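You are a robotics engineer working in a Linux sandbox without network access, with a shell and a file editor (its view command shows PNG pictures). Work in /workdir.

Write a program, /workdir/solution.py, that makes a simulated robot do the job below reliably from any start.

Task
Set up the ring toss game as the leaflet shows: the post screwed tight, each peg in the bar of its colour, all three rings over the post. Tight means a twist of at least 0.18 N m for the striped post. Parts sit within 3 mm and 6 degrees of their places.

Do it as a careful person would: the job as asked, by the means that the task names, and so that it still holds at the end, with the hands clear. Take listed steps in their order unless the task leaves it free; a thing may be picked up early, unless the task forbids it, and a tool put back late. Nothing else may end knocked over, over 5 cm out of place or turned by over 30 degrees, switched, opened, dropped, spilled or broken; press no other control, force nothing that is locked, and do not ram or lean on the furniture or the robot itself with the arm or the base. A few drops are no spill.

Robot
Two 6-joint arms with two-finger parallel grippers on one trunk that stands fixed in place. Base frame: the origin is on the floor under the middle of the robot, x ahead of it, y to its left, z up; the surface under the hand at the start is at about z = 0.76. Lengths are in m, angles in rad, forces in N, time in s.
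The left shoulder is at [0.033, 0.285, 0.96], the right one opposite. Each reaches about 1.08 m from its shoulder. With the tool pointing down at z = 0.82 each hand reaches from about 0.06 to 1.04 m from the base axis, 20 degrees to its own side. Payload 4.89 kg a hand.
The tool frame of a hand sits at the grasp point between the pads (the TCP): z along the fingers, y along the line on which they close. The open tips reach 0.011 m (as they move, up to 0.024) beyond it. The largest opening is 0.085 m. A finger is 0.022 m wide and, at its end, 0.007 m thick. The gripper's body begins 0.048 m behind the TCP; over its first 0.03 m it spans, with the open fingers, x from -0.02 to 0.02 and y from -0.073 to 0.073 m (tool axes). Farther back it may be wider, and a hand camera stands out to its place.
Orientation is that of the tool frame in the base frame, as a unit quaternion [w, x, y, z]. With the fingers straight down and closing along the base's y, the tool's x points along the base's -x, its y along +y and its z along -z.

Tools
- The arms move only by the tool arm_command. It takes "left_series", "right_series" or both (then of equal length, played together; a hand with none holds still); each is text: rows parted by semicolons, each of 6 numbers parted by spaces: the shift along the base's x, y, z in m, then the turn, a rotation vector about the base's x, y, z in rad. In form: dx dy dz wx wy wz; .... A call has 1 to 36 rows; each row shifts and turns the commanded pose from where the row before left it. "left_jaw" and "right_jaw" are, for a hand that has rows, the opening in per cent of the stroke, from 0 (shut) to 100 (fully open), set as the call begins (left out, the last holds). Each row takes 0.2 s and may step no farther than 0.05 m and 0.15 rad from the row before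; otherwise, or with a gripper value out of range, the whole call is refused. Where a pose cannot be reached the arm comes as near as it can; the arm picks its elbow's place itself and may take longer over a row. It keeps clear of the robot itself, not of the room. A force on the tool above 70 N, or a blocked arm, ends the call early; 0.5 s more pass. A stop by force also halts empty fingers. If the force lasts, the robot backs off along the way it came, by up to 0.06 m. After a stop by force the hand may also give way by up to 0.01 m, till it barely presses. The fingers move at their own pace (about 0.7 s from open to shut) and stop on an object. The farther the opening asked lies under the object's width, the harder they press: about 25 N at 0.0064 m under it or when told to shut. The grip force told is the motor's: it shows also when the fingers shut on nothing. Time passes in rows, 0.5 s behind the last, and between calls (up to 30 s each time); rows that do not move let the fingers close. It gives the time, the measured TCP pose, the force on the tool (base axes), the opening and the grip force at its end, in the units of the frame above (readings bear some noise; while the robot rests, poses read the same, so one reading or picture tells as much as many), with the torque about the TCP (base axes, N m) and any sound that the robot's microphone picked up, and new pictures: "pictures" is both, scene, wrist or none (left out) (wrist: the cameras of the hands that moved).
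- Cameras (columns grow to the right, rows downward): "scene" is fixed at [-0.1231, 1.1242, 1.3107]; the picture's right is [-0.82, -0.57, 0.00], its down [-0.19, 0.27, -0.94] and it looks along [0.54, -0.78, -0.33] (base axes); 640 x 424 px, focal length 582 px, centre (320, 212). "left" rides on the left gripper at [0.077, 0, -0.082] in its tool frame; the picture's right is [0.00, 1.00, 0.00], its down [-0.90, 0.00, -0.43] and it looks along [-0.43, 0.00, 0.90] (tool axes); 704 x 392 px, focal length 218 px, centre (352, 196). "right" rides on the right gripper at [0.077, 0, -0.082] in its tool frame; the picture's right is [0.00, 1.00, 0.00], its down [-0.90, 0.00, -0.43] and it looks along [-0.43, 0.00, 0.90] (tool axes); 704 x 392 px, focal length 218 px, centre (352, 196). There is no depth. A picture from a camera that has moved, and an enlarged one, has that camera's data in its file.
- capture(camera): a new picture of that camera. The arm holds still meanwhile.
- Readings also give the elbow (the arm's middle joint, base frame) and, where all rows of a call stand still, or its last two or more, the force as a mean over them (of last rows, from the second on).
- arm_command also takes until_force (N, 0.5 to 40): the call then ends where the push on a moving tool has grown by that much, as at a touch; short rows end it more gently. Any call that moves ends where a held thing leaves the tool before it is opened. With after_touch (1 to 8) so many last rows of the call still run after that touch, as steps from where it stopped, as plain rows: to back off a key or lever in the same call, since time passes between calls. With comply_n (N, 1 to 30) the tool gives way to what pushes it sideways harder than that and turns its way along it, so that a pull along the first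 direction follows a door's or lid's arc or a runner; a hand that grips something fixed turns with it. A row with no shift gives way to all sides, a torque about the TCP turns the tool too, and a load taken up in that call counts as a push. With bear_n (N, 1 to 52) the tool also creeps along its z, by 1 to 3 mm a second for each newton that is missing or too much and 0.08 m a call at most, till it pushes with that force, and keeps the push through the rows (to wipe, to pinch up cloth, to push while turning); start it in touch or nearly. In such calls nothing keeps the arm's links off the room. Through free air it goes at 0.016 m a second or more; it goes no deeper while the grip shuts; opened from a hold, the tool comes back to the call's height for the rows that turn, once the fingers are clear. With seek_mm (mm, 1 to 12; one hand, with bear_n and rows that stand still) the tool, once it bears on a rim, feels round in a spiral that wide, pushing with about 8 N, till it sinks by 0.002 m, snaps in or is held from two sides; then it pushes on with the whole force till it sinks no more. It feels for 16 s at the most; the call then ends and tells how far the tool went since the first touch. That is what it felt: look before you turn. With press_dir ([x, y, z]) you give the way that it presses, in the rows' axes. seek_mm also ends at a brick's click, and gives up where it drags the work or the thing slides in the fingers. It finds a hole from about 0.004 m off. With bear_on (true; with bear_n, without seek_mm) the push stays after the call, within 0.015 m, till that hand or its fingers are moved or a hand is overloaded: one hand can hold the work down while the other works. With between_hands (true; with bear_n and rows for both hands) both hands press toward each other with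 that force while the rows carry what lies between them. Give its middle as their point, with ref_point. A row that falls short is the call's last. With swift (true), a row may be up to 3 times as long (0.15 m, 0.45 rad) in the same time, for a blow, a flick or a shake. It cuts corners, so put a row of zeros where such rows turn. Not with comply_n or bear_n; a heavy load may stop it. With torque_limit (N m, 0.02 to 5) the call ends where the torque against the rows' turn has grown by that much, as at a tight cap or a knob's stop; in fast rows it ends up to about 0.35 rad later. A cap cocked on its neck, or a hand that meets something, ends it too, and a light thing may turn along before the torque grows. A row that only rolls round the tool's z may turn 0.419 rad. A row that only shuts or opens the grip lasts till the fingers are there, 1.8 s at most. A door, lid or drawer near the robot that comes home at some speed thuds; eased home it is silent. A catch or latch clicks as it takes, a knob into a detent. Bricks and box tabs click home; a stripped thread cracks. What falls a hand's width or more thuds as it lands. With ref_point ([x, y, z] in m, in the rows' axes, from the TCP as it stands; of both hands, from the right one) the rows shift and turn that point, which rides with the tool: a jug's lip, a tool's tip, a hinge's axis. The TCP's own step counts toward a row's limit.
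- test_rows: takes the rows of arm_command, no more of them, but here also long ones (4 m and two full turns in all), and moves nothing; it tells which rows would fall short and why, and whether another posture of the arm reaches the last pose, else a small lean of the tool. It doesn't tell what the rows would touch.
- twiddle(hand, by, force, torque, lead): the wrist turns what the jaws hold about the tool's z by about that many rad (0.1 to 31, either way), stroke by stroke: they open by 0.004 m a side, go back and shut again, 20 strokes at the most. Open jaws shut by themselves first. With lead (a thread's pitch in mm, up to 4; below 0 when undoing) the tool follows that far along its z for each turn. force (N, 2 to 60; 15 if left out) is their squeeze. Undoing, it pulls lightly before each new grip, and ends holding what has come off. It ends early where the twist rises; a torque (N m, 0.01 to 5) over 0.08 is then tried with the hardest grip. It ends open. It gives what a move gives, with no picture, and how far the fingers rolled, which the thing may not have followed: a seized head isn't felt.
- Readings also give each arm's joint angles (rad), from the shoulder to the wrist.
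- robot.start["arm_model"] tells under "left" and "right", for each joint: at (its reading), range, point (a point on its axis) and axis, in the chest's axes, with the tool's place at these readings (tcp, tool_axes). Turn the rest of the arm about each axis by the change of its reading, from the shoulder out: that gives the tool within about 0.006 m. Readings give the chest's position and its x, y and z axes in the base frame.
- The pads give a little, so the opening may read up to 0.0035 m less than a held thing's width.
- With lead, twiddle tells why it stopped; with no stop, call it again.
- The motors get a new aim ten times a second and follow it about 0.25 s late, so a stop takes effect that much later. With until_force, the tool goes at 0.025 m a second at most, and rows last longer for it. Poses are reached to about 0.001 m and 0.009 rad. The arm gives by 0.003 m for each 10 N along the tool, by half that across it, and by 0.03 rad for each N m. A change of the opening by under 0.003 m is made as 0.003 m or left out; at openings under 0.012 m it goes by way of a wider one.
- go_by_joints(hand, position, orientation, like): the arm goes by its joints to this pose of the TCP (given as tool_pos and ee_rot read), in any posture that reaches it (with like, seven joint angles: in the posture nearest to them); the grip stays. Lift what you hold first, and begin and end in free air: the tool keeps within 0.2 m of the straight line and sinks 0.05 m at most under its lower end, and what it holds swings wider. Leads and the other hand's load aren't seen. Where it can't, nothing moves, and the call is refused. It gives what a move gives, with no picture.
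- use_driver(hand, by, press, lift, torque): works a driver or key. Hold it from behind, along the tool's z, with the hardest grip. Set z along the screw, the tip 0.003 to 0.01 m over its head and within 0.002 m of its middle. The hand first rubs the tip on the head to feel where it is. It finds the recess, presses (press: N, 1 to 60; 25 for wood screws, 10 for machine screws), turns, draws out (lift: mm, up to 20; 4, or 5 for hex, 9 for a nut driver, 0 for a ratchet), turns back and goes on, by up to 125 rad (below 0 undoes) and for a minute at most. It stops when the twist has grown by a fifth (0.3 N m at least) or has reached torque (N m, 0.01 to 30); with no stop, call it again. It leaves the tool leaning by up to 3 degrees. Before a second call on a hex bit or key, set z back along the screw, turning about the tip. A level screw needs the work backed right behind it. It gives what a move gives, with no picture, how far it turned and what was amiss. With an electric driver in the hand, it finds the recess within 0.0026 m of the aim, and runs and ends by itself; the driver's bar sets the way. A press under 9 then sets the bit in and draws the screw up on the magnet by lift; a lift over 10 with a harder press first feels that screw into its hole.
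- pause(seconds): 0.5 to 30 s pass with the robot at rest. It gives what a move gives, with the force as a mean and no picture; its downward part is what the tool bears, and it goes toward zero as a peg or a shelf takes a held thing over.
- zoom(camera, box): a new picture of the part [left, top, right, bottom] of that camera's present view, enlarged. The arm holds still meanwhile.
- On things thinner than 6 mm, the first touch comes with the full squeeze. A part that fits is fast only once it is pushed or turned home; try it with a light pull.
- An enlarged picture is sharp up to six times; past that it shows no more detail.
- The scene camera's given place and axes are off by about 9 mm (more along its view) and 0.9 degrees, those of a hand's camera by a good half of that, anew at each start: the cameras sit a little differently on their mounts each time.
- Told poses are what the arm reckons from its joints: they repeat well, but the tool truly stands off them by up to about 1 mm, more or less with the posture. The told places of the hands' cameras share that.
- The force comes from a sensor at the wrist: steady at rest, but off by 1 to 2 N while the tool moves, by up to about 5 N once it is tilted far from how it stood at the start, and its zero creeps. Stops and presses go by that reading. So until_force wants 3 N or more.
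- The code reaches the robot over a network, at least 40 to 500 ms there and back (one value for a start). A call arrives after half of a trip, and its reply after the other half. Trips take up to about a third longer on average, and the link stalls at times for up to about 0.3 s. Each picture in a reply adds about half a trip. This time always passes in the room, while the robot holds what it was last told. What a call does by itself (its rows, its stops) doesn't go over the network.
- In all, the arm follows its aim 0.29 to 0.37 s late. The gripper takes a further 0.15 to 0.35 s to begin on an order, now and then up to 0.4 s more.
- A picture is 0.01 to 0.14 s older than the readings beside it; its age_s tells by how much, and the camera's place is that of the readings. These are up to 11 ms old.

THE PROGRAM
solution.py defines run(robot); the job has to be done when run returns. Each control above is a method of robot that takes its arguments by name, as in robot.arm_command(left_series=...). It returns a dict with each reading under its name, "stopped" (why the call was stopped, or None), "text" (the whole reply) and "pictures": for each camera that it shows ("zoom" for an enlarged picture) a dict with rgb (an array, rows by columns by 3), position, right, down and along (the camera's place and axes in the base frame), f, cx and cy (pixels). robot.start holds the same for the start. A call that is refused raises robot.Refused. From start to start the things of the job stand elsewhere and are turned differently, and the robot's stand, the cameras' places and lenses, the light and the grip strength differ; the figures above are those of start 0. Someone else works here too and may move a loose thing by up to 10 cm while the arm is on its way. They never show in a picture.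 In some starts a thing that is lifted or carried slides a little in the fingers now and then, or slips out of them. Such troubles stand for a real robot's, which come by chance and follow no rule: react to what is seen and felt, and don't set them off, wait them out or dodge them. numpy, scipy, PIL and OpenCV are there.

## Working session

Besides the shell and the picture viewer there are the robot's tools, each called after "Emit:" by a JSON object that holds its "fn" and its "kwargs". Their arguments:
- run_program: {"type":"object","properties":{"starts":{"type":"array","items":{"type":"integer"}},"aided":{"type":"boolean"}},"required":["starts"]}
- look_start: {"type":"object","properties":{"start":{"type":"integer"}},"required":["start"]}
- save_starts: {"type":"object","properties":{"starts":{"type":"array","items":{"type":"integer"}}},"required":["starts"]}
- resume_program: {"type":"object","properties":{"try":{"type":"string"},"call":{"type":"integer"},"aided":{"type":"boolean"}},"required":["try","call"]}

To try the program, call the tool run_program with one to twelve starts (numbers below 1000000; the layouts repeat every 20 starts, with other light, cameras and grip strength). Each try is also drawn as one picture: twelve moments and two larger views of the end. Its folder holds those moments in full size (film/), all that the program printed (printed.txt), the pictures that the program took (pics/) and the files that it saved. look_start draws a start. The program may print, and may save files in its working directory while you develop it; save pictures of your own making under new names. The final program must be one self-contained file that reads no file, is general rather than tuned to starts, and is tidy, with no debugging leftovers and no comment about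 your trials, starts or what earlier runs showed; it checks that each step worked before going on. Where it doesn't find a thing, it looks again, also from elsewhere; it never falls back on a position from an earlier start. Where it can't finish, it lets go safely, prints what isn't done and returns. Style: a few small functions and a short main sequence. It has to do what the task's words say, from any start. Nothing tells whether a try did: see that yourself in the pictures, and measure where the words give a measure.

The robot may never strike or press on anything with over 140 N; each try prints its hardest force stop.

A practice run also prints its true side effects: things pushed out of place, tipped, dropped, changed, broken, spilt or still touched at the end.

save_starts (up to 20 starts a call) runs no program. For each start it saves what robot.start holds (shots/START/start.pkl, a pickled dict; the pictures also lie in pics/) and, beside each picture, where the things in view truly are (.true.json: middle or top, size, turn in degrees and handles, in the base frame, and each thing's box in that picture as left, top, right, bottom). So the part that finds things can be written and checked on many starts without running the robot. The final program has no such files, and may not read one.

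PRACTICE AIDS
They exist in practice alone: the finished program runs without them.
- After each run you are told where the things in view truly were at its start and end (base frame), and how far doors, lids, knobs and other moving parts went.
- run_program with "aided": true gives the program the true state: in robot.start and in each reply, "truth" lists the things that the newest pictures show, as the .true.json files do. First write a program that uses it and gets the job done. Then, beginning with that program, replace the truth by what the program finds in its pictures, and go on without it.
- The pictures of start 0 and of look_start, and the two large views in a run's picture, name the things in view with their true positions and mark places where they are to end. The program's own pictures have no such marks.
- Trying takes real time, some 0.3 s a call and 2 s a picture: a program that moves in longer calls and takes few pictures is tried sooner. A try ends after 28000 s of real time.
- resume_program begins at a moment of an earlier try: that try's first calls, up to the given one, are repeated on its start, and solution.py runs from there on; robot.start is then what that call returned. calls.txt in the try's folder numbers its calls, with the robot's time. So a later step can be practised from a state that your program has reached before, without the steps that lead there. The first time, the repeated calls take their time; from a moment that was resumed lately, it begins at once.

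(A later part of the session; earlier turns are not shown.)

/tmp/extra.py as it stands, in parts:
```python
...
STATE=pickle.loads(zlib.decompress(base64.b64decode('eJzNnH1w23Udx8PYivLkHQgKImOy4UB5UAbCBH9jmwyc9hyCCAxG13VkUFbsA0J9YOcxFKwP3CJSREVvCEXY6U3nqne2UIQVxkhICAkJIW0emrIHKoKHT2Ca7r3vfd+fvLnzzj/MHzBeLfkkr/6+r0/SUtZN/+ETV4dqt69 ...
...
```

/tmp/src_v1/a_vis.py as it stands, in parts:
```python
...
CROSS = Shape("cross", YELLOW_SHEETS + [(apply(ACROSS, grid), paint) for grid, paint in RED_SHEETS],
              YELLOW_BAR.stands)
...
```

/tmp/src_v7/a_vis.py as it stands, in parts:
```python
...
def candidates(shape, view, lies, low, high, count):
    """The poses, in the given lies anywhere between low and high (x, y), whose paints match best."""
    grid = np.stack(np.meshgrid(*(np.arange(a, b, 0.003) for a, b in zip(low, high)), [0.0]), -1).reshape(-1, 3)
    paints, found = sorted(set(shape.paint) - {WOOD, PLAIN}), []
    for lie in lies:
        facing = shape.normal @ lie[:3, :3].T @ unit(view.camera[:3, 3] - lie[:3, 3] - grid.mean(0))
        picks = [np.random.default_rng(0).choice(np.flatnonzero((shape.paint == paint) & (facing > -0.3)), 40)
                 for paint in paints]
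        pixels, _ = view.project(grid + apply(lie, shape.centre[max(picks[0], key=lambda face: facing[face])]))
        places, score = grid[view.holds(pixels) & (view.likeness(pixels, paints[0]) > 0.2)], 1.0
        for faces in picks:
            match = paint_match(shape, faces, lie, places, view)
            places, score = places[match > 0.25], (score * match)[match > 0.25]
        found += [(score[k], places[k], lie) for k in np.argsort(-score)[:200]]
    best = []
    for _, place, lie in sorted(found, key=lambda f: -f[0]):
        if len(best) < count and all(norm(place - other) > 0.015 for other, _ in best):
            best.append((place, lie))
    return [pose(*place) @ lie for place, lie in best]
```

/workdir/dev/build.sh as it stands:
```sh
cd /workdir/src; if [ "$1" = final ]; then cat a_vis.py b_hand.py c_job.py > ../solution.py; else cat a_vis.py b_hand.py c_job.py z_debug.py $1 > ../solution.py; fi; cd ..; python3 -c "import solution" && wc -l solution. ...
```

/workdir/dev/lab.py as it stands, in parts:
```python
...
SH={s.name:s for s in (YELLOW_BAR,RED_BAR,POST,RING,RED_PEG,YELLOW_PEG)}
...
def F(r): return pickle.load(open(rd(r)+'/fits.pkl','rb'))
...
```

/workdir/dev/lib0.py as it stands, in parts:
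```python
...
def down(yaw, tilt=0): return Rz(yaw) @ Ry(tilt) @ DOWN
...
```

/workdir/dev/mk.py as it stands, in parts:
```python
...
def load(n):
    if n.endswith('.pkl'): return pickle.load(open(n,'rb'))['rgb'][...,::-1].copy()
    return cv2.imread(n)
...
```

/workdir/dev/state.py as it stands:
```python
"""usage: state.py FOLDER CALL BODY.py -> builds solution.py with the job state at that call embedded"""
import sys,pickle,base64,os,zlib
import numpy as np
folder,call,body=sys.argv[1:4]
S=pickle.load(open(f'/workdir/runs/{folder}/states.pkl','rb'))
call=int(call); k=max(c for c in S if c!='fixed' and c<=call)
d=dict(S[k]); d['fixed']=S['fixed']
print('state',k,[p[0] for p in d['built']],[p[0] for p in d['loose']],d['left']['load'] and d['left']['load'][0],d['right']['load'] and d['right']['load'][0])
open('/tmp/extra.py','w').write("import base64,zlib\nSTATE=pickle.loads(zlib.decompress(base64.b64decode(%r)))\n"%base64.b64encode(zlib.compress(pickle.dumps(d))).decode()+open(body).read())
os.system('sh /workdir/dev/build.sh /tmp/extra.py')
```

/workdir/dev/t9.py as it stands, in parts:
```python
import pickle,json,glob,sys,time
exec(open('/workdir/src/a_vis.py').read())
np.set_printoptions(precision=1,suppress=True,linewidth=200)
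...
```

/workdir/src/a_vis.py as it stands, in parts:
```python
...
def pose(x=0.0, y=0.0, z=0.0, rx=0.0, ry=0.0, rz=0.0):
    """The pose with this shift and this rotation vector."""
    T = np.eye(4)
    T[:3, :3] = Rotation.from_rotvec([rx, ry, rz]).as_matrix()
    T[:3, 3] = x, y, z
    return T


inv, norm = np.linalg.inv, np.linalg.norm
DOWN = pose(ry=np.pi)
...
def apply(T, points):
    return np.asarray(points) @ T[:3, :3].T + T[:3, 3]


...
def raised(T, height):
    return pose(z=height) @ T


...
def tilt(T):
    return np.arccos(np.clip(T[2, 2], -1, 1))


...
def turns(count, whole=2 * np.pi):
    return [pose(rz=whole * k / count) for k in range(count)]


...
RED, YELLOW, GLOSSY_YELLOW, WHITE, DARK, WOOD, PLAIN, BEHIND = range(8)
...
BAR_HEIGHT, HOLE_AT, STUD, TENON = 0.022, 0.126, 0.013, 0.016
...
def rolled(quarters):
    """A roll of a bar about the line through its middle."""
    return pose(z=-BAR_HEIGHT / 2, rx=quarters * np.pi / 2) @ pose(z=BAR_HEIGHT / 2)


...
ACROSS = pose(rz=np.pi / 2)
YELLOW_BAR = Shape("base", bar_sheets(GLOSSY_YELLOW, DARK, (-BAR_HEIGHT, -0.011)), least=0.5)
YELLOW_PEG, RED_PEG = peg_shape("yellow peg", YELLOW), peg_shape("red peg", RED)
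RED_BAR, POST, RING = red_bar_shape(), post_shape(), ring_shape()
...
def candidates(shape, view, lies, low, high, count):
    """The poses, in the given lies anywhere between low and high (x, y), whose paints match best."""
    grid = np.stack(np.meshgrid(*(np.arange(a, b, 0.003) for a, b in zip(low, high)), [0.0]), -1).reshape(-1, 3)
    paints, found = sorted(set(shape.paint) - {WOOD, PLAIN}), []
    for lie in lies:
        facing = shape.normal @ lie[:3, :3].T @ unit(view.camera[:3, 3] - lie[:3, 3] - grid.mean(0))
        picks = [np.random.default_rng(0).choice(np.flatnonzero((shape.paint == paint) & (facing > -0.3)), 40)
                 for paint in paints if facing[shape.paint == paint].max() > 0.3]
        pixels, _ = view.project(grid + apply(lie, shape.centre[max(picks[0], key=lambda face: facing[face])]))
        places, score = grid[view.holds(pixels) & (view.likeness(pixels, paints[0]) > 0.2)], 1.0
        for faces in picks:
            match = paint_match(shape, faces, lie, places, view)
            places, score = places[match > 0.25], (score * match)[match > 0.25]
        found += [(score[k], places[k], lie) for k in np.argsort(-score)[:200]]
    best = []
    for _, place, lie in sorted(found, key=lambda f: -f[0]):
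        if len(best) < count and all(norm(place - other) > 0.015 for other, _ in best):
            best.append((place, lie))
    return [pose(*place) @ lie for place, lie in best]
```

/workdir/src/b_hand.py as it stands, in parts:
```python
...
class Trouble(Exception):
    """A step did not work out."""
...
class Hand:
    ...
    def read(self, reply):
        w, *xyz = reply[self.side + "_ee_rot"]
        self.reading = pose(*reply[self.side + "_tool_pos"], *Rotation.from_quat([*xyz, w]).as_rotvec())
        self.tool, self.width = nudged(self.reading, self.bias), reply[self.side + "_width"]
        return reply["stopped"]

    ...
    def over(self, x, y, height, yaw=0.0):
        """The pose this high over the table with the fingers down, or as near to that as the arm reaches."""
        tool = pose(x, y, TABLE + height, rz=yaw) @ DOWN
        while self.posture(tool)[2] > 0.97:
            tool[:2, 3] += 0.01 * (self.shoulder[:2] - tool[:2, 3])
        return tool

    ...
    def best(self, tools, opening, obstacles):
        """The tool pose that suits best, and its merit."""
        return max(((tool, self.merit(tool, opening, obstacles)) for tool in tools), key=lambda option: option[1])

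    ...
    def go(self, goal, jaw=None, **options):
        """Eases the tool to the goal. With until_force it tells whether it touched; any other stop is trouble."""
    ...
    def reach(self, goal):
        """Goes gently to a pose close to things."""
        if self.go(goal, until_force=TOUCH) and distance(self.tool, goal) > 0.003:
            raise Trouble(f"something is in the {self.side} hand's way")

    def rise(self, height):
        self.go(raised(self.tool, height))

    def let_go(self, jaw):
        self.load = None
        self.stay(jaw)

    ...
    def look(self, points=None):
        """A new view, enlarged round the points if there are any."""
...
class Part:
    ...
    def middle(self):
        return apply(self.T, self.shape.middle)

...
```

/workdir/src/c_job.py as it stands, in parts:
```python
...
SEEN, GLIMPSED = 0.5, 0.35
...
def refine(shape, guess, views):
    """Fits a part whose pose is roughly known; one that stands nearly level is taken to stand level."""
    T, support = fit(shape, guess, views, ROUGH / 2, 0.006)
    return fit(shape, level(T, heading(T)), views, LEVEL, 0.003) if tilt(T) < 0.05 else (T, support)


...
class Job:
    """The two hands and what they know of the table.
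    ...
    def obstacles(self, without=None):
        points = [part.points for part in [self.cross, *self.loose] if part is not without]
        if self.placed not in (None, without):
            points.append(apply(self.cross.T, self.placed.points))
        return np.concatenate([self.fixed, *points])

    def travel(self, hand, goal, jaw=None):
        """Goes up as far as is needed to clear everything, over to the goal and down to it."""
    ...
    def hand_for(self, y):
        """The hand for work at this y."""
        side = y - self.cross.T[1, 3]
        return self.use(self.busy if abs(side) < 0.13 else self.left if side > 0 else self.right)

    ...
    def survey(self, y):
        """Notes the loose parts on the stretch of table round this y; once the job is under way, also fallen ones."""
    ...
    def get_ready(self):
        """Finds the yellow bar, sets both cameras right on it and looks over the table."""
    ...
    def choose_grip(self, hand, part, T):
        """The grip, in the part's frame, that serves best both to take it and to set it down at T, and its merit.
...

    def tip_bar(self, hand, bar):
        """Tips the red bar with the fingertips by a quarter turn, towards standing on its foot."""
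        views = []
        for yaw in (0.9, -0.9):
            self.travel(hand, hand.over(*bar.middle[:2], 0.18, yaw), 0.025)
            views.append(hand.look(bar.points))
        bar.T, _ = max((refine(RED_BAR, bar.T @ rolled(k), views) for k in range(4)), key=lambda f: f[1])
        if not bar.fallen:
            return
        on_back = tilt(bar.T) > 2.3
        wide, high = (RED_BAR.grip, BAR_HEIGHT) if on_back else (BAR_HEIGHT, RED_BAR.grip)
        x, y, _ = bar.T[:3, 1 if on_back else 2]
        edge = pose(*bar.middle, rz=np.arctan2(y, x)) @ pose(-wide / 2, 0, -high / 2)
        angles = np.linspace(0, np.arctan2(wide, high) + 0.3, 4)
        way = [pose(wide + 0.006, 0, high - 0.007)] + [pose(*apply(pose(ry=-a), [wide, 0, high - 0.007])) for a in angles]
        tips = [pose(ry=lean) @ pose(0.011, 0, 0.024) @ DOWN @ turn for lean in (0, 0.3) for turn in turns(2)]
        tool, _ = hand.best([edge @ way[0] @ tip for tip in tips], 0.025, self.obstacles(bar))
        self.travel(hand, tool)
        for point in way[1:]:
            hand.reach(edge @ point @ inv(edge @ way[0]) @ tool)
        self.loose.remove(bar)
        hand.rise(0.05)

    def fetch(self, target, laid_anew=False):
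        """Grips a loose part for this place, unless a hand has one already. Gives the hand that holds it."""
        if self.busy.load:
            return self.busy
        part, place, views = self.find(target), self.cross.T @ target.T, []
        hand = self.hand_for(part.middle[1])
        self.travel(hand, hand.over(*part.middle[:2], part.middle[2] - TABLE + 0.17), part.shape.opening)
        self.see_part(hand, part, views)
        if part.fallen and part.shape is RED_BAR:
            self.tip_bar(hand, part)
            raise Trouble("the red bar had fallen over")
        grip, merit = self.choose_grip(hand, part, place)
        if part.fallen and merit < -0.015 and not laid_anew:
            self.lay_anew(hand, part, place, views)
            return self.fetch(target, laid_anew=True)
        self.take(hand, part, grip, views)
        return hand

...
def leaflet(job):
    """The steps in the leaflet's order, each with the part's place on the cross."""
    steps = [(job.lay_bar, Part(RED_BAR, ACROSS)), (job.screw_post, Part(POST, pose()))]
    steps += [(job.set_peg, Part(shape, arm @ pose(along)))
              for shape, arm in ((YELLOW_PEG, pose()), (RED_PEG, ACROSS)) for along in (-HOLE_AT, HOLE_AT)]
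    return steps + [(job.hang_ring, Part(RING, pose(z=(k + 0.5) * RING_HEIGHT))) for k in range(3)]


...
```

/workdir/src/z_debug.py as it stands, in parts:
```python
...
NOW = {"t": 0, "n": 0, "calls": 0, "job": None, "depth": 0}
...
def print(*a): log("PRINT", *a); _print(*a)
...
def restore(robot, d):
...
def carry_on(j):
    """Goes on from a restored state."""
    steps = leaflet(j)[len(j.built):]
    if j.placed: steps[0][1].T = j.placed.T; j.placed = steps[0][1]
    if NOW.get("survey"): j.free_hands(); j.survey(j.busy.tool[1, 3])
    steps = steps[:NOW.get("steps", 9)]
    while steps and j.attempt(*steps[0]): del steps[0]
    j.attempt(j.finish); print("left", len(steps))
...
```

```bash
cd /workdir; python3 - <<'E'
def sub(path, old, new):
    s=open(path).read(); assert s.count(old)==1,(path,old,s.count(old)); open(path,'w').write(s.replace(old,new))
A,B,C='src/a_vis.py','src/b_hand.py','src/c_job.py'
sub(A,"for paint in paints if facing[shape.paint == paint].max() > 0.3]","for paint in paints]")
sub(A,'''    paints, found = sorted(set(shape.paint) - {WOOD, PLAIN}), []
''','''    shown = set.intersection(*(set(shape.paint[shape.normal @ lie[2, :3] > -0.5]) for lie in lies))
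    paints, found = sorted(shown - {WOOD, PLAIN}), []
''')
s=open(C).read()
i,j=s.index("    def tip_bar"),s.index("    def fetch")
s=s[:i]+'''    def tip_bar(self, hand, bar):
        """Tips the fallen red bar with the fingertips by a quarter turn, over one of its long edges."""
        self.loose.remove(bar)
        views = []
        for yaw in (0.9, -0.9):
            self.travel(hand, hand.over(*bar.middle[:2], 0.18, yaw), 0.025)
            views.append(hand.look(bar.points))
        T, support = max((refine(RED_BAR, bar.T @ rolled(k), views) for k in range(4)), key=lambda f: f[1])
        if support < SEEN or tilt(T) < 0.6:
            return
        wide, high, (x, y) = (0.036, BAR_HEIGHT, T[:2, 1]) if tilt(T) > 2.3 else (BAR_HEIGHT, 0.036, T[:2, 2])
        edge = pose(*apply(T, RED_BAR.middle), rz=np.arctan2(y, x)) @ pose(-wide / 2, 0, -high / 2)
        start = edge @ pose(wide + 0.006, 0, high - 0.007)
        tips = [pose(ry=lean) @ pose(0.011, 0, 0.024) @ DOWN @ turn for lean in (0, 0.3) for turn in turns(2)]
        tool, _ = hand.best([start @ tip for tip in tips], 0.025, self.obstacles())
        self.travel(hand, raised(tool, 0.02))
        hand.reach(tool)
        for angle in np.linspace(0, np.arctan2(wide, high) + 0.3, 4):
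            hand.reach(pose(*apply(edge @ pose(ry=-angle), [wide, 0, high - 0.007]) - start[:3, 3]) @ tool)
        hand.rise(0.05)

'''+s[j:]
open(C,'w').write(s)
sub(C,'''        if part.fallen and part.shape is RED_BAR:
            self.tip_bar(hand, part)
            raise Trouble("the red bar had fallen over")
''','')
sub(C,'''        hand = self.hand_for(part.middle[1])
        self.travel(hand, hand.over(*part.middle[:2], part.middle[2]''','''        hand = self.hand_for(part.middle[1])
        if part.fallen and part.shape is RED_BAR:
            self.tip_bar(hand, part)
            raise Trouble("the red bar had fallen over")
        self.travel(hand, hand.over(*part.middle[:2], part.middle[2]''')
E
sh dev/build.sh /tmp/extra1.py; python3 - <<'E'
exec(open('/workdir/dev/lab.py').read().split("if __name__")[0])
for s in (YELLOW_BAR,RED_BAR,POST,RING,RED_PEG,YELLOW_PEG,CROSS,SH['base6']):
    for lies in (s.stands or [pose()], s.lies or [pose()]):
        print(s.name, sorted(set.intersection(*(set(s.paint[s.normal @ lie[2, :3] > -0.5]) for lie in lies))-{WOOD,PLAIN}), sorted(set(s.paint)-{WOOD,PLAIN}))
E
```

```text
1207 solution.py
base [np.int64(2), np.int64(4)] [np.int64(2), np.int64(4)]
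base [np.int64(2), np.int64(4)] [np.int64(2), np.int64(4)]
red bar [np.int64(0), np.int64(3), np.int64(4)] [np.int64(0), np.int64(3), np.int64(4)]
red bar [np.int64(0)] [np.int64(0), np.int64(3), np.int64(4)]
post [np.int64(0), np.int64(3)] [np.int64(0), np.int64(3)]
post [np.int64(0), np.int64(3)] [np.int64(0), np.int64(3)]
ring [np.int64(0), np.int64(3)] [np.int64(0), np.int64(3)]
ring [np.int64(0), np.int64(3)] [np.int64(0), np.int64(3)]
red peg [np.int64(0), np.int64(3)] [np.int64(0), np.int64(3)]
red peg [np.int64(0), np.int64(3)] [np.int64(0), np.int64(3)]
yellow peg [np.int64(1), np.int64(3)] [np.int64(1), np.int64(3)]
yellow peg [np.int64(1), np.int64(3)] [np.int64(1), np.int64(3)]
base [np.int64(0), np.int64(2), np.int64(3), np.int64(4)] [np.int64(0), np.int64(2), np.int64(3), np.int64(4)]
base [np.int64(0), np.int64(2), np.int64(3), np.int64(4)] [np.int64(0), np.int64(2), np.int64(3), np.int64(4)]
base [np.int64(0), np.int64(1), np.int64(2), np.int64(3), np.int64(4)] [np.int64(0), np.int64(1), np.int64(2), np.int64(3), np.int64(4)]
base [np.int64(0), np.int64(1), np.int64(2), np.int64(3), np.int64(4)] [np.int64(0), np.int64(1), np.int64(2), np.int64(3), np.int64(4)]
```

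Emit:
{"fn": "resume_program", "kwargs": {"try": "029_start205", "call": 43}}

```text
start 205: the program ran to its end; ended at 354 s after 86 calls; force stops 0; side effects: none; picture: runs/031_start205/film.png
truly, at the start (base frame, m): yellow base bar middle [0.747, -0.027, 0.777], turned -91.0 degrees; red cross bar middle [0.739, 0.296, 0.78], turned -48.0 degrees; red peg middle [0.675, -0.224, 0.818], turned -89.0 degrees; yellow peg middle [0.676, -0.29, 0.818], turned -89.0 degrees; yellow peg middle [0.676, -0.356, 0.818], turned -89.0 degrees; red peg middle [0.677, -0.422, 0.818], turned -89.0 degrees; lifebuoy ring middle [0.804, 0.371, 0.777], turned -90.0 degrees; lifebuoy ring middle [0.799, -0.238, 0.777], turned 125.0 degrees; lifebuoy ring middle [0.775, -0.432, 0.777], turned -6.0 degrees; striped post middle [0.673, 0.226, 0.828], turned -90.0 degrees; peg board middle [0.761, -0.322, 0.774], turned -89.0 degrees; bar board middle [0.739, 0.296, 0.771], turned -90.0 degrees
truly, at the end (base frame, m): yellow base bar middle [0.747, -0.028, 0.777], turned -91.0 degrees; red cross bar middle [0.747, -0.028, 0.771], turned 45.0 degrees; red peg middle [0.675, -0.224, 0.818], turned -89.0 degrees; yellow peg middle [0.676, -0.29, 0.818], turned -89.0 degrees; yellow peg middle [0.676, -0.356, 0.818], turned -89.0 degrees; red peg middle [0.677, -0.422, 0.818], turned -89.0 degrees; lifebuoy ring middle [0.804, 0.371, 0.777], turned -90.0 degrees; lifebuoy ring middle [0.799, -0.238, 0.777], turned 125.0 degrees; lifebuoy ring middle [0.775, -0.432, 0.777], turned -6.0 degrees; striped post middle [0.673, 0.226, 0.828], turned -90.0 degrees; bar board middle [0.739, 0.296, 0.771], turned -90.0 degrees; peg board middle [0.761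, -0.322, 0.774], turned -89.0 degrees; side plate middle [0.73, -0.74, 0.77], turned -90.0 degrees; wrapped whale biscuit middle [0.947, 0.547, 0.813], turned -54.0 degrees; striped menu card middle [0.977, -0.454, 0.799], turned -121.0 degrees; side plate middle [0.73, 0.74, 0.77], turned -90.0 degrees
A step failed: the red bar had fallen over.
left 0
```

```bash
cd /workdir; grep -v "fit calib" runs/031_start205/log.txt | cut -c1-250
```

```text
[12 154s] mount left [-0.0018  0.0008  0.0026  0.0078 -0.0001  0.0004]
[22 186s] mount right [-0.0016 -0.0095  0.0006  0.0068  0.0065  0.0029]
[26 194s] survey [-0.35] ring [ 0.776 -0.431  0.778]; ring [ 0.799 -0.237  0.779]; yellow peg [ 0.677 -0.356  0.82 ]; yellow peg [ 0.677 -0.289  0.82 ]; red peg [ 0.678 -0.422  0.821]; red peg [ 0.675 -0.224  0.821]
[31 208s] survey [0.29] post [0.673 0.226 0.83 ]; ring [0.803 0.37  0.778]
[31 208s] lay_bar red bar
[35 217s] survey [0.42] post [0.672 0.226 0.829]; ring [0.803 0.37  0.777]
[39 233s] survey [0.12] ring [0.803 0.37  0.777]; post [0.674 0.227 0.827]; red bar [0.749 0.277 0.786] tilt 1.58
[39 233s] tip_bar left red bar
[49 267s]     arm_command l {'until_force': 5} [0.744, 0.2732, 0.829] 0.0255 [0.4, 0.1, -0.2] 0.0 row 3 (left hand): TOUCH 
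[51 270s] PRINT A step failed: the red bar had fallen over.
[57 281s] survey [0.28] red bar [0.773 0.307 0.779]; post [0.673 0.226 0.828]; ring [0.804 0.371 0.776]
[59 290s]    fit see_cross base [22] [ 0.7472 -0.0275  0.7822] [-0.9 -0.4 -0.2  0.   0.  -0.4] 0.94
[59 290s] lay_bar red bar
[61 296s]    part red bar 23 [0.7727 0.3066 0.791 ] 0.0 [0.93 0.93]
[61 296s]    grip [ 0.8098  0.2747  0.794  -0.0001 -0.0001 -0.     -0.7108] 0.021
[64 302s]    part red bar 24 [0.7731 0.3068 0.7906] 0.0 [0.95 0.95]
[66 307s]    part red bar 25 [0.7731 0.3068 0.7907] 0.0 [0.97 0.96]
[67 310s]     arm_command l {'left_jaw': 0.0} [0.8107, 0.2746, 0.7937] 0.0359 [-0.1, -0.2, 0.5] 38.1  
[72 325s]    fit see_cross base [26] [ 0.747  -0.0272  0.7821] [-0.2  0.3 -0.1 -0.  -0.  -0. ] 0.93
[72 325s]    held 26 [ 0.1  0.1 -0.4  0.   0.1  0.1] [0.92 0.31 0.18 0.8  0.67 0.23 0.51 0.5  0.27]
[74 327s]    fit see_cross base [27] [ 0.747  -0.0273  0.782 ] [ 0.1 -0.1 -0.1 -0.  -0.   0. ] 0.93
[74 327s]    held 27 [-0. -0.  0. -0. -0.  0.] [0.93 0.29 0.2  0.8  0.67 0.16 0.4  0.47 0.22]
[76 329s]    fit see_cross base [28] [ 0.7469 -0.0275  0.7819] [-0.2 -0.2 -0.1 -0.  -0.  -0. ] 0.93
[76 329s]    held 28 [-0. -0. -0.  0.  0.  0.] [0.93 0.27 0.15 0.81 0.66 0.18 0.41 0.44 0.25]
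[78 332s]    fit see_cross base [29] [ 0.747  -0.0272  0.7819] [ 0.2  0.2  0.  -0.   0.   0. ] 0.94
[78 332s]    held 29 [ 0.  0. -0.  0.  0.  0.] [0.93 0.28 0.16 0.81 0.65 0.21 0.38 0.48 0.29]
[78 332s]    seat [ 0.7826  0.0073  0.7847 -0.0036 -0.0015 -0.      0.7695] [ -0.3  -0.5 -30.1  -0.4  -0.3  -0.3] [1.133 0.892]
[79 335s]     arm_command l {'until_force': 5} [0.7823, 0.0075, 0.7847] 0.0359 [0.6, 1.2, 1.4] 37.6 row 4 (left hand): TOUCH 
[85 347s]    fit see_cross base [30, 31] [ 0.7471 -0.0278  0.7817] [ 0.1 -0.5 -0.2  0.   0.   0. ] 0.9
[85 347s]    INSPECT red bar [-0.1  0.   0.1  0.   0.   0. ] 0.88
[86 354s] PRINT left 0
[86 354s] END 166
```

View /workdir/runs/031_start205/film.png

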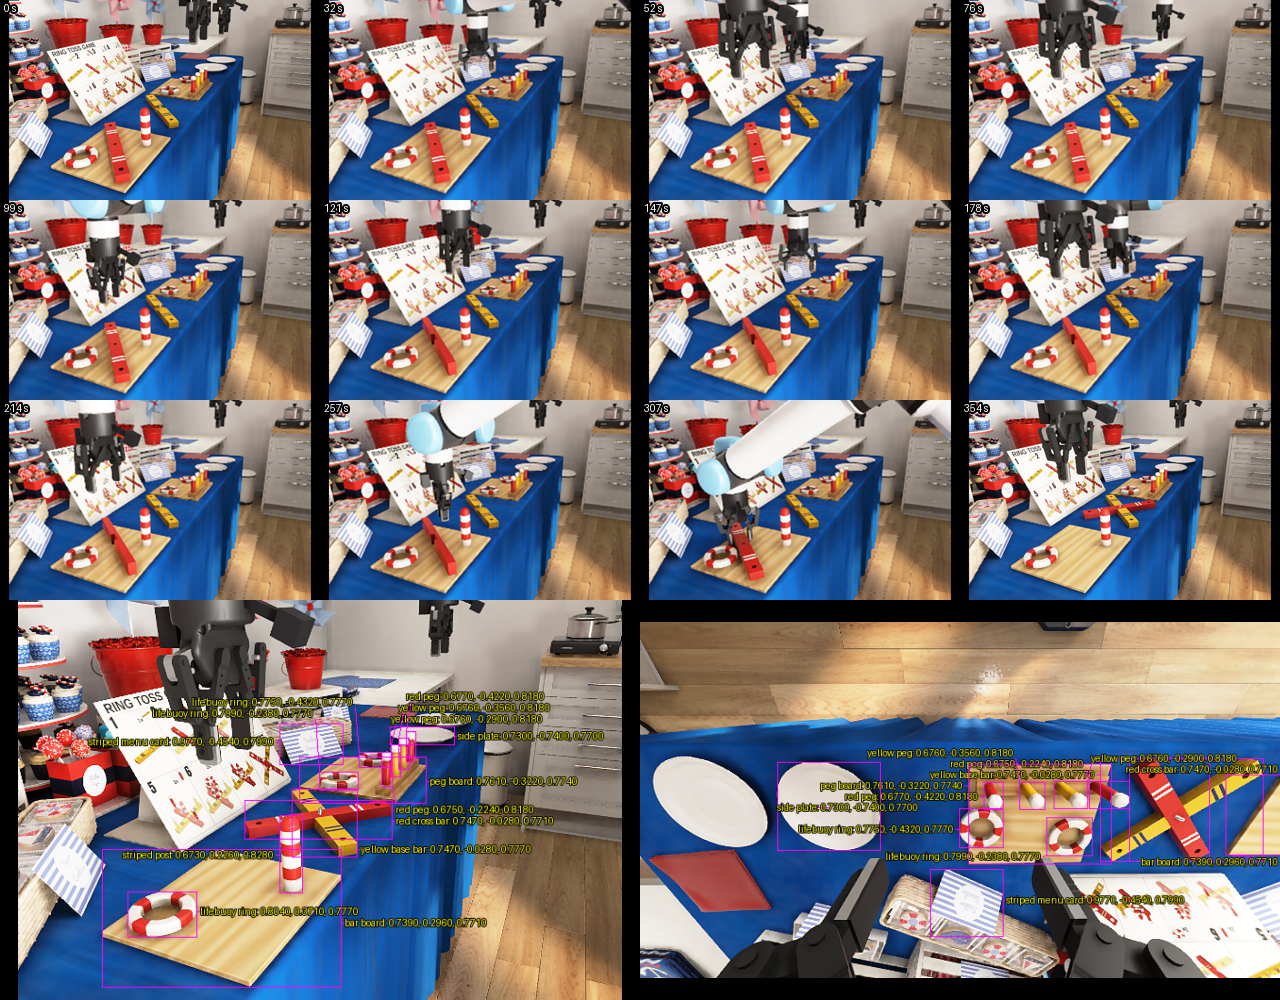

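```bash
cd /workdir; cat > /tmp/t1.py <<'E'
exec(open('/workdir/dev/lab.py').read().split("if __name__")[0])
import time
for ns,y in (((13,14),0.29),((15,16),0.42),((17,18),0.12)):
    pass
fits=F(31)
seen=[]
for f in fits:
    if f[1]=='red bar' and f[0] in('<listcomp>','<genexpr>','refine','detect'):
        print(f[0],f[3],apply(f[2],RED_BAR.middle).round(3),round(tilt(f[2]),2),'->',apply(f[7],RED_BAR.middle).round(3),round(tilt(f[7]),2),round(f[8],2))
E
python3 /tmp/t1.py | awk '$NF>0.25 || 1' | cut -c1-130 | head -90
```

```text
detect [10, 11] [ 0.814 -0.227  0.78 ] 0.0 -> [ 0.817 -0.227  0.779] 0.04 0.1
detect [10, 11] [ 0.82  -0.212  0.78 ] 0.0 -> [ 0.819 -0.214  0.778] 0.0 0.09
detect [10, 11] [ 0.802 -0.263  0.78 ] 0.0 -> [ 0.802 -0.263  0.78 ] 0.0 0.0
detect [10, 11] [ 0.679 -0.419  0.771] 0.0 -> [ 0.678 -0.418  0.771] 0.05 0.06
detect [10, 11] [ 0.691 -0.44   0.771] 0.0 -> [ 0.689 -0.439  0.77 ] 0.02 0.03
detect [10, 11] [ 0.829 -0.266  0.78 ] 0.0 -> [ 0.829 -0.266  0.78 ] 0.0 0.0
detect [12, 13] [0.811 0.398 0.771] 0.0 -> [0.811 0.397 0.769] 0.01 0.09
detect [12, 13] [0.844 0.368 0.78 ] 0.0 -> [0.848 0.366 0.78 ] 0.0 0.08
detect [12, 13] [0.85  0.176 0.78 ] 0.0 -> [0.845 0.178 0.787] 0.02 0.16
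detect [12, 13] [0.85  0.383 0.771] 0.0 -> [0.851 0.385 0.769] 0.03 0.06
detect [12, 13] [0.796 0.392 0.78 ] 0.0 -> [0.796 0.39  0.782] 0.0 0.07
detect [12, 13] [0.739 0.269 0.771] 0.0 -> [0.743 0.272 0.772] 0.02 0.18
detect [12, 13] [0.643 0.347 0.78 ] 0.0 -> [0.642 0.346 0.783] 0.02 0.08
detect [12, 13] [0.79  0.323 0.771] 0.0 -> [0.789 0.324 0.768] 0.01 0.06
detect [12, 13] [0.676 0.356 0.771] 0.0 -> [0.678 0.356 0.768] 0.03 0.09
detect [12, 13] [0.859 0.194 0.78 ] 0.0 -> [0.857 0.188 0.784] 0.0 0.11
detect [12, 13] [0.658 0.368 0.78 ] 0.0 -> [0.66  0.369 0.782] 0.06 0.08
detect [12, 13] [0.847 0.368 0.78 ] 0.0 -> [0.848 0.367 0.779] 0.02 0.08
detect [12, 13] [0.751 0.278 0.771] 0.0 -> [0.754 0.277 0.767] 0.03 0.09
detect [12, 13] [0.772 0.269 0.771] 0.0 -> [0.771 0.271 0.774] 0.01 0.09
detect [12, 13] [0.874 0.185 0.771] 0.0 -> [0.875 0.182 0.767] 0.03 0.07
detect [12, 13] [0.847 0.215 0.771] 0.0 -> [0.847 0.213 0.772] 0.02 0.07
detect [14, 15] [0.847 0.363 0.771] 0.0 -> [0.851 0.367 0.773] 0.03 0.08
detect [14, 15] [0.757 0.273 0.771] 0.0 -> [0.762 0.272 0.771] 0.02 0.13
detect [14, 15] [0.772 0.27  0.78 ] 0.0 -> [0.773 0.272 0.784] 0.02 0.07
detect [14, 15] [0.67  0.363 0.771] 0.0 -> [0.671 0.363 0.768] 0.01 0.08
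detect [14, 15] [0.832 0.372 0.78 ] 0.0 -> [0.835 0.375 0.779] 0.0 0.04
detect [14, 15] [0.802 0.249 0.771] 0.0 -> [0.804 0.25  0.771] 0.05 0.1
detect [14, 15] [0.817 0.24  0.771] 0.0 -> [0.819 0.238 0.77 ] 0.04 0.07
detect [14, 15] [0.745 0.282 0.78 ] 0.0 -> [0.743 0.283 0.782] 0.06 0.14
detect [14, 15] [0.676 0.357 0.771] 0.0 -> [0.679 0.357 0.769] 0.05 0.1
detect [14, 15] [0.853 0.204 0.78 ] 0.0 -> [0.852 0.205 0.78 ] 0.03 0.09
detect [14, 15] [0.844 0.366 0.78 ] 0.0 -> [0.849 0.368 0.778] 0.03 0.08
detect [14, 15] [0.841 0.216 0.78 ] 0.0 -> [0.841 0.216 0.78 ] 0.0 0.0
detect [14, 15] [0.742 0.273 0.771] 0.0 -> [0.745 0.271 0.769] 0.04 0.13
detect [14, 15] [0.658 0.369 0.78 ] 0.0 -> [0.659 0.371 0.782] 0.02 0.12
detect [14, 15] [0.862 0.192 0.771] 0.0 -> [0.864 0.189 0.768] 0.05 0.21
detect [14, 15] [0.682 0.243 0.771] 0.0 -> [0.683 0.243 0.77 ] 0.03 0.07
detect [14, 15] [0.757 0.258 0.783] 1.57 -> [0.759 0.262 0.789] 1.5 0.22
detect [14, 15] [0.824 0.198 0.783] 1.57 -> [0.828 0.201 0.782] 1.59 0.21
detect [14, 15] [0.77  0.249 0.783] 1.57 -> [0.767 0.257 0.788] 1.61 0.29
detect [14, 15] [0.782 0.24  0.783] 1.57 -> [0.783 0.245 0.785] 1.58 0.41
detect [14, 15] [0.794 0.231 0.783] 1.57 -> [0.796 0.234 0.785] 1.58 0.41
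detect [14, 15] [0.812 0.216 0.783] 1.57 -> [0.814 0.218 0.784] 1.58 0.36
detect [14, 15] [0.836 0.189 0.783] 1.57 -> [0.836 0.187 0.786] 1.61 0.19
detect [14, 15] [0.773 0.264 0.783] 1.57 -> [0.772 0.258 0.784] 1.65 0.2
detect [14, 15] [0.74  0.267 0.783] 1.57 -> [0.738 0.269 0.786] 1.57 0.19
detect [14, 15] [0.757 0.258 0.783] 1.57 -> [0.759 0.262 0.789] 1.5 0.22
detect [14, 15] [0.77  0.243 0.783] 1.57 -> [0.77  0.242 0.786] 1.58 0.12
detect [14, 15] [0.731 0.279 0.783] 1.57 -> [0.733 0.288 0.786] 1.59 0.5
detect [14, 15] [0.809 0.222 0.783] 1.57 -> [0.807 0.224 0.784] 1.58 0.4
detect [14, 15] [0.823 0.198 0.783] 1.57 -> [0.821 0.199 0.785] 1.54 0.14
detect [14, 15] [0.659 0.306 0.783] 1.57 -> [0.659 0.306 0.783] 1.57 0.0
detect [14, 15] [0.671 0.276 0.783] 1.57 -> [0.673 0.277 0.779] 1.55 0.04
detect [16, 17] [0.745 0.273 0.771] 0.0 -> [0.743 0.272 0.768] 0.16 0.34
detect [16, 17] [0.754 0.291 0.771] 0.0 -> [0.754 0.289 0.775] 0.04 0.18
detect [16, 17] [0.646 0.351 0.771] 0.0 -> [0.646 0.356 0.766] 0.1 0.23
detect [16, 17] [0.718 0.273 0.78 ] 0.0 -> [0.721 0.275 0.777] 0.01 0.1
detect [16, 17] [0.739 0.258 0.78 ] 0.0 -> [0.735 0.261 0.776] 0.07 0.25
detect [16, 17] [0.67  0.342 0.78 ] 0.0 -> [0.676 0.343 0.777] 0.04 0.09
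detect [16, 17] [0.721 0.291 0.771] 0.0 -> [0.724 0.294 0.77 ] 0.03 0.09
detect [16, 17] [0.805 0.264 0.771] 0.0 -> [0.807 0.263 0.77 ] 0.02 0.07
detect [16, 17] [0.844 0.348 0.78 ] 0.0 -> [0.844 0.348 0.78 ] 0.0 0.0
detect [16, 17] [0.853 0.36  0.771] 0.0 -> [0.854 0.362 0.773] 0.03 0.07
detect [16, 17] [0.679 0.351 0.78 ] 0.0 -> [0.678 0.352 0.778] 0.04 0.06
detect [16, 17] [0.745 0.273 0.78 ] 0.0 -> [0.745 0.273 0.783] 0.05 0.17
detect [16, 17] [0.673 0.366 0.771] 0.0 -> [0.678 0.368 0.774] 0.02 0.08
detect [16, 17] [0.721 0.285 0.78 ] 0.0 -> [0.723 0.284 0.779] 0.03 0.06
detect [16, 17] [0.862 0.204 0.78 ] 0.0 -> [0.862 0.205 0.783] 0.03 0.09
detect [16, 17] [0.673 0.318 0.78 ] 0.0 -> [0.673 0.317 0.781] 0.06 0.06
detect [16, 17] [0.749 0.285 0.783] 1.57 -> [0.749 0.277 0.785] 1.56 0.82
detect [16, 17] [0.761 0.273 0.783] 1.57 -> [0.761 0.267 0.785] 1.55 0.65
detect [16, 17] [0.739 0.3   0.783] 1.57 -> [0.742 0.305 0.78 ] 1.62 0.13
detect [16, 17] [0.769 0.342 0.783] 1.57 -> [0.768 0.343 0.781] 1.56 0.08
detect [16, 17] [0.728 0.309 0.783] 1.57 -> [0.729 0.312 0.783] 1.56 0.15
detect [16, 17] [0.733 0.285 0.776] 3.14 -> [0.733 0.291 0.778] 3.14 0.28
detect [16, 17] [0.773 0.264 0.783] 1.57 -> [0.768 0.261 0.785] 1.55 0.62
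detect [16, 17] [0.745 0.27  0.776] 3.14 -> [0.745 0.27  0.78 ] 3.08 0.28
detect [16, 17] [0.754 0.276 0.783] 1.57 -> [0.749 0.277 0.786] 1.58 0.92
detect [16, 17] [0.739 0.288 0.783] 1.57 -> [0.738 0.286 0.786] 1.59 0.45
detect [16, 17] [0.769 0.27  0.783] 1.57 -> [0.765 0.273 0.782] 1.61 0.16
detect [16, 17] [0.754 0.291 0.783] 1.57 -> [0.749 0.294 0.78 ] 1.57 0.16
detect [16, 17] [0.79  0.249 0.783] 1.57 -> [0.792 0.249 0.782] 1.57 0.1
detect [16, 17] [0.734 0.303 0.783] 1.57 -> [0.738 0.302 0.772] 1.49 0.2
detect [16, 17] [0.778 0.258 0.783] 1.57 -> [0.776 0.261 0.779] 1.55 0.21
detect [16, 17] [0.769 0.297 0.783] 1.57 -> [0.767 0.3   0.783] 1.51 0.09
refine [18, 19] [0.749 0.277 0.786] 1.58 -> [0.747 0.277 0.786] 1.58 0.88
refine [18, 19] [0.749 0.277 0.786] 0.01 -> [0.745 0.274 0.785] 0.01 0.12
refine [18, 19] [0.745 0.274 0.785] 0.0 -> [0.745 0.274 0.786] 0.0 0.15
refine [18, 19] [0.749 0.277 0.786] 1.56 -> [0.748 0.277 0.786] 1.56 0.8
```

```bash
cd /workdir; cat > /tmp/body.py <<'E'
def _run(robot):
    global refine
    j = restore(robot, STATE)
    j.survey(0.12)
    bar = [p for p in j.loose if p.shape is RED_BAR][0]
    good = refine
    def wrong(shape, guess, views):
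        T, s = good(shape, guess, views)
        return T @ rolled(2), s
    refine = wrong
    j.tip_bar(j.left, bar)
    refine = good
    NOW["steps"] = 1; NOW["survey"] = True
    carry_on(j)
E
python3 dev/state.py 031_start205 35 /tmp/body.py; head -50 runs/031_start205/calls.txt | tail -8; wc -l runs/031_start205/calls.txt
```

```text
1215 solution.py
state 35 [] ['ring', 'ring', 'yellow peg', 'yellow peg', 'red peg', 'red peg', 'post', 'ring'] None None
43 121.0 s arm_command
44 122.6 s arm_command
45 125.7 s arm_command
46 126.1 s zoom
47 135.4 s arm_command
48 135.7 s zoom
49 139.9 s arm_command
50 140.2 s zoom
129 runs/031_start205/calls.txt
```

Emit:
{"fn": "resume_program", "kwargs": {"try": "029_start205", "call": 43}}

```text
start 205: the program ran to its end; ended at 680 s after 206 calls; force stops 0; side effects: none; picture: runs/032_start205/film.png
truly, at the start (base frame, m): yellow base bar middle [0.747, -0.027, 0.777], turned -91.0 degrees; red cross bar middle [0.739, 0.296, 0.78], turned -48.0 degrees; red peg middle [0.675, -0.224, 0.818], turned -89.0 degrees; yellow peg middle [0.676, -0.29, 0.818], turned -89.0 degrees; yellow peg middle [0.676, -0.356, 0.818], turned -89.0 degrees; red peg middle [0.677, -0.422, 0.818], turned -89.0 degrees; lifebuoy ring middle [0.804, 0.371, 0.777], turned -90.0 degrees; lifebuoy ring middle [0.799, -0.238, 0.777], turned 125.0 degrees; lifebuoy ring middle [0.775, -0.432, 0.777], turned -6.0 degrees; striped post middle [0.673, 0.226, 0.828], turned -90.0 degrees; peg board middle [0.761, -0.322, 0.774], turned -89.0 degrees; bar board middle [0.739, 0.296, 0.771], turned -90.0 degrees
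truly, at the end (base frame, m): yellow base bar middle [0.745, -0.027, 0.777], turned -90.0 degrees; red cross bar middle [0.746, -0.026, 0.771], turned 45.0 degrees; red peg middle [0.675, -0.224, 0.818], turned -89.0 degrees; yellow peg middle [0.676, -0.29, 0.818], turned -89.0 degrees; yellow peg middle [0.676, -0.356, 0.818], turned -89.0 degrees; red peg middle [0.677, -0.422, 0.818], turned -89.0 degrees; lifebuoy ring middle [0.801, 0.369, 0.777], turned -90.0 degrees; lifebuoy ring middle [0.799, -0.238, 0.777], turned 125.0 degrees; lifebuoy ring middle [0.775, -0.432, 0.777], turned -6.0 degrees; striped post middle [0.67, 0.224, 0.828], turned -51.0 degrees; bar board middle [0.737, 0.294, 0.771], turned -90.0 degrees; peg board middle [0.761, -0.322, 0.774], turned -89.0 degrees; side plate middle [0.73, -0.74, 0.77], turned -90.0 degrees; wrapped whale biscuit middle [0.947, 0.547, 0.813], turned -54.0 degrees; striped menu card middle [0.977, -0.454, 0.799], turned -121.0 degrees; wrapped whale biscuit middle [0.95, 0.547, 0.795], turned -56.0 degrees
A step failed: the red bar had fallen over.
A step failed: the red bar had fallen over.
A step failed: the red bar had fallen over.
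A step failed: the red bar had fallen over.
A step failed: the red bar had fallen over.
A step failed: the red bar had fallen over.
A step failed: something is in the left hand's way.
A step failed: something is in the left hand's way.
left 0
```

```bash
cd /workdir; grep -v "fit calib\|held\|fit see_cross" runs/032_start205/log.txt | cut -c1-220 | head -70
```

```text
[4 127s] survey [0.12] post [0.674 0.226 0.829]; red bar [0.748 0.277 0.787] tilt 1.59
[4 127s] tip_bar left red bar
[22 175s] survey [0.27] post [0.673 0.226 0.829]; ring [0.804 0.371 0.777]; red bar [0.729 0.254 0.779] tilt 3.13
[22 175s] lay_bar red bar
[22 175s] tip_bar left red bar
[34 214s] PRINT A step failed: the red bar had fallen over.
[40 225s] survey [0.25] post [0.673 0.226 0.829]; ring [0.804 0.371 0.777]; red bar [0.726 0.25  0.779] tilt 3.12
[42 237s] lay_bar red bar
[42 237s] tip_bar left red bar
[54 269s] PRINT A step failed: the red bar had fallen over.
[60 280s] survey [0.25] post [0.673 0.226 0.829]; ring [0.804 0.37  0.778]; red bar [0.723 0.246 0.78 ] tilt 3.12
[62 292s] lay_bar red bar
[62 292s] tip_bar left red bar
[74 323s] PRINT A step failed: the red bar had fallen over.
[80 334s] survey [0.24] post [0.673 0.226 0.829]; ring [0.804 0.37  0.777]; red bar [0.719 0.241 0.78 ] tilt 3.12
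[82 347s] lay_bar red bar
[82 347s] tip_bar left red bar
[94 378s] PRINT A step failed: the red bar had fallen over.
[100 390s] survey [0.24] post [0.673 0.226 0.829]; ring [0.804 0.371 0.777]; red bar [0.716 0.237 0.78 ] tilt 3.12
[102 402s] lay_bar red bar
[102 402s] tip_bar left red bar
[114 433s] PRINT A step failed: the red bar had fallen over.
[120 444s] survey [0.23] post [0.673 0.227 0.829]; ring [0.804 0.371 0.778]; red bar [0.713 0.234 0.78 ] tilt 3.12
[122 456s] lay_bar red bar
[122 456s] tip_bar left red bar
[134 487s] PRINT A step failed: the red bar had fallen over.
[140 498s] survey [0.23] post [0.672 0.226 0.828]; ring [0.804 0.37  0.777]; red bar [0.706 0.233 0.78 ] tilt 3.13
[142 509s] lay_bar red bar
[142 509s] tip_bar left red bar
[152 536s]     arm_command l {'until_force': 5} [0.7202, 0.2426, 0.8234] 0.0248 [1.3, 0.5, 2.0] 0.0 row 3 (left hand): TOUCH 
[152 536s] PRINT A step failed: something is in the left hand's way.
[158 547s] survey [0.24] post [0.669 0.224 0.828]; ring [0.802 0.369 0.777]; red bar [0.7   0.241 0.78 ] tilt 3.12
[160 559s] lay_bar red bar
[160 559s] tip_bar left red bar
[171 589s]     arm_command l {'until_force': 5} [0.7033, 0.2418, 0.8284] 0.0248 [0.7, -0.2, 1.3] 0.1 row 2 (left hand): TOUCH 
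[171 589s] PRINT A step failed: something is in the left hand's way.
[177 604s] survey [0.24] red bar [0.786 0.243 0.78 ]; post [0.67  0.224 0.828]; ring [0.802 0.368 0.778]
[179 613s] lay_bar red bar
[181 617s]    part red bar 47 [0.7861 0.2439 0.7907] 0.0 [0.94 0.94]
[181 617s]    grip [ 0.8028  0.212   0.7937 -0.0003 -0.0002 -0.     -1.0874] 0.0263
[184 625s]    part red bar 48 [0.7862 0.2439 0.7906] 0.0 [0.95 0.95]
[186 629s]    part red bar 49 [0.7863 0.2439 0.7906] 0.0 [0.96 0.93]
[187 632s]     arm_command l {'left_jaw': 0.0} [0.8024, 0.2125, 0.7934] 0.0359 [0.7, -0.2, 0.9] 37.7  
[196 652s]    seat [ 0.7726 -0.0026  0.7844  0.0014  0.0019  0.      0.7738] [ -0.2   0.1 -29.6   0.1  -0.3   0. ] [1.146 0.888]
[197 655s]     arm_command l {'until_force': 5} [0.773, -0.0028, 0.7955] 0.0359 [1.3, 0.4, -0.8] 37.4 row 3 (left hand): TOUCH 
[198 657s]     arm_command l {'bear_n': 10} [0.7731, -0.0028, 0.7951] 0.0359 [-0.5, -0.3, 8.5] 38.1  
[205 673s]    INSPECT red bar [-0.   0.3 -0.  -0.   0.  -0. ] 0.88
[206 680s] PRINT left 0
[206 680s] END 376
```

```bash
cd /workdir; python3 - <<'E'
def sub(path, old, new):
    s=open(path).read(); assert s.count(old)==1,(path,old,s.count(old)); open(path,'w').write(s.replace(old,new))
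A,B,C='src/a_vis.py','src/b_hand.py','src/c_job.py'
s=open(C).read()
i,j=s.index("    def tip_bar"),s.index("    def fetch")
s=s[:i]+'''    def tip_bar(self, hand, bar):
        """Tips the red bar from its side onto its foot with the fingertips, once two views tell which way that is."""
        views = []
        self.loose.remove(bar)
        for yaw in (0.9, -0.9):
            self.travel(hand, hand.over(*bar.middle[:2], 0.18, yaw), 0.025)
            views.append(hand.look(bar.points))
        T, support = max((refine(RED_BAR, bar.T @ rolled(k), views) for k in range(4)), key=lambda f: f[1])
        if support < SEEN or abs(T[2, 2]) > 0.5:
            raise Trouble("the red bar lies in no way to be tipped onto its foot")
        edge = pose(*apply(T, RED_BAR.middle), rz=np.arctan2(T[1, 2], T[0, 2])) @ pose(-BAR_HEIGHT / 2, 0, -0.018)
        start = edge @ pose(BAR_HEIGHT + 0.006, 0, 0.029)
        tips = [pose(ry=lean) @ pose(0.011, 0, 0.024) @ DOWN @ turn for lean in (0, 0.3) for turn in turns(2)]
        tool, _ = hand.best([start @ tip for tip in tips], 0.025, self.obstacles())
        self.travel(hand, raised(tool, 0.02))
        hand.reach(tool)
        for angle in np.linspace(0, 0.85, 4):
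            hand.reach(pose(*apply(edge @ pose(ry=-angle), [BAR_HEIGHT, 0, 0.029]) - start[:3, 3]) @ tool)
        hand.rise(0.05)

'''+s[j:]
open(C,'w').write(s)
sub(A,'''    """The poses, in the given lies anywhere between low and high (x, y), whose paints match best."""
''','''    """The poses, in the given lies anywhere between low and high (x, y), whose paints match best.

    A paint counts only if none of the lies turns it face down.
    """
''')
E
cat > /tmp/body.py <<'E'
def lay_on_side(j, sign):
    """Practice only: grips the upright bar, rolls it past its edge and lets it fall on its side."""
    target = leaflet(j)[0][1]
    hand = j.fetch(target)
    T = hand.load.T
    hand.rise(0.06)
    T2 = raised(T, 0.06) @ pose(z=-0.011, rx=sign * 1.15) @ pose(z=0.011)
    hand.go(T2 @ inv(hand.held))
    hand.go(raised(hand.tool, -0.025), until_force=5)
    hand.let_go(0.06)
    hand.rise(0.12)
def _run(robot):
    robot.start = dict(robot.start)
    j = Job(robot); NOW["job"] = j
    j.get_ready()
    bar = [p for p in j.loose if p.shape is RED_BAR][0]
    hand = j.hand_for(bar.middle[1])
    part = bar; grip, _ = j.choose_grip(hand, bar, j.cross.T @ ACROSS)
    # roll away from the post
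    post = [p for p in j.loose if p.shape is POST][0]
    side = np.sign(apply(inv(bar.T), post.middle)[1])
    try: lay_on_side(j, side)
    except Trouble as t: print("harness:", t)
    NOW["steps"] = 1; NOW["survey"] = True
    carry_on(j)
E
sh dev/build.sh /tmp/body.py; awk 'length>120' src/[abc]_*.py
```

```text
1226 solution.py
```

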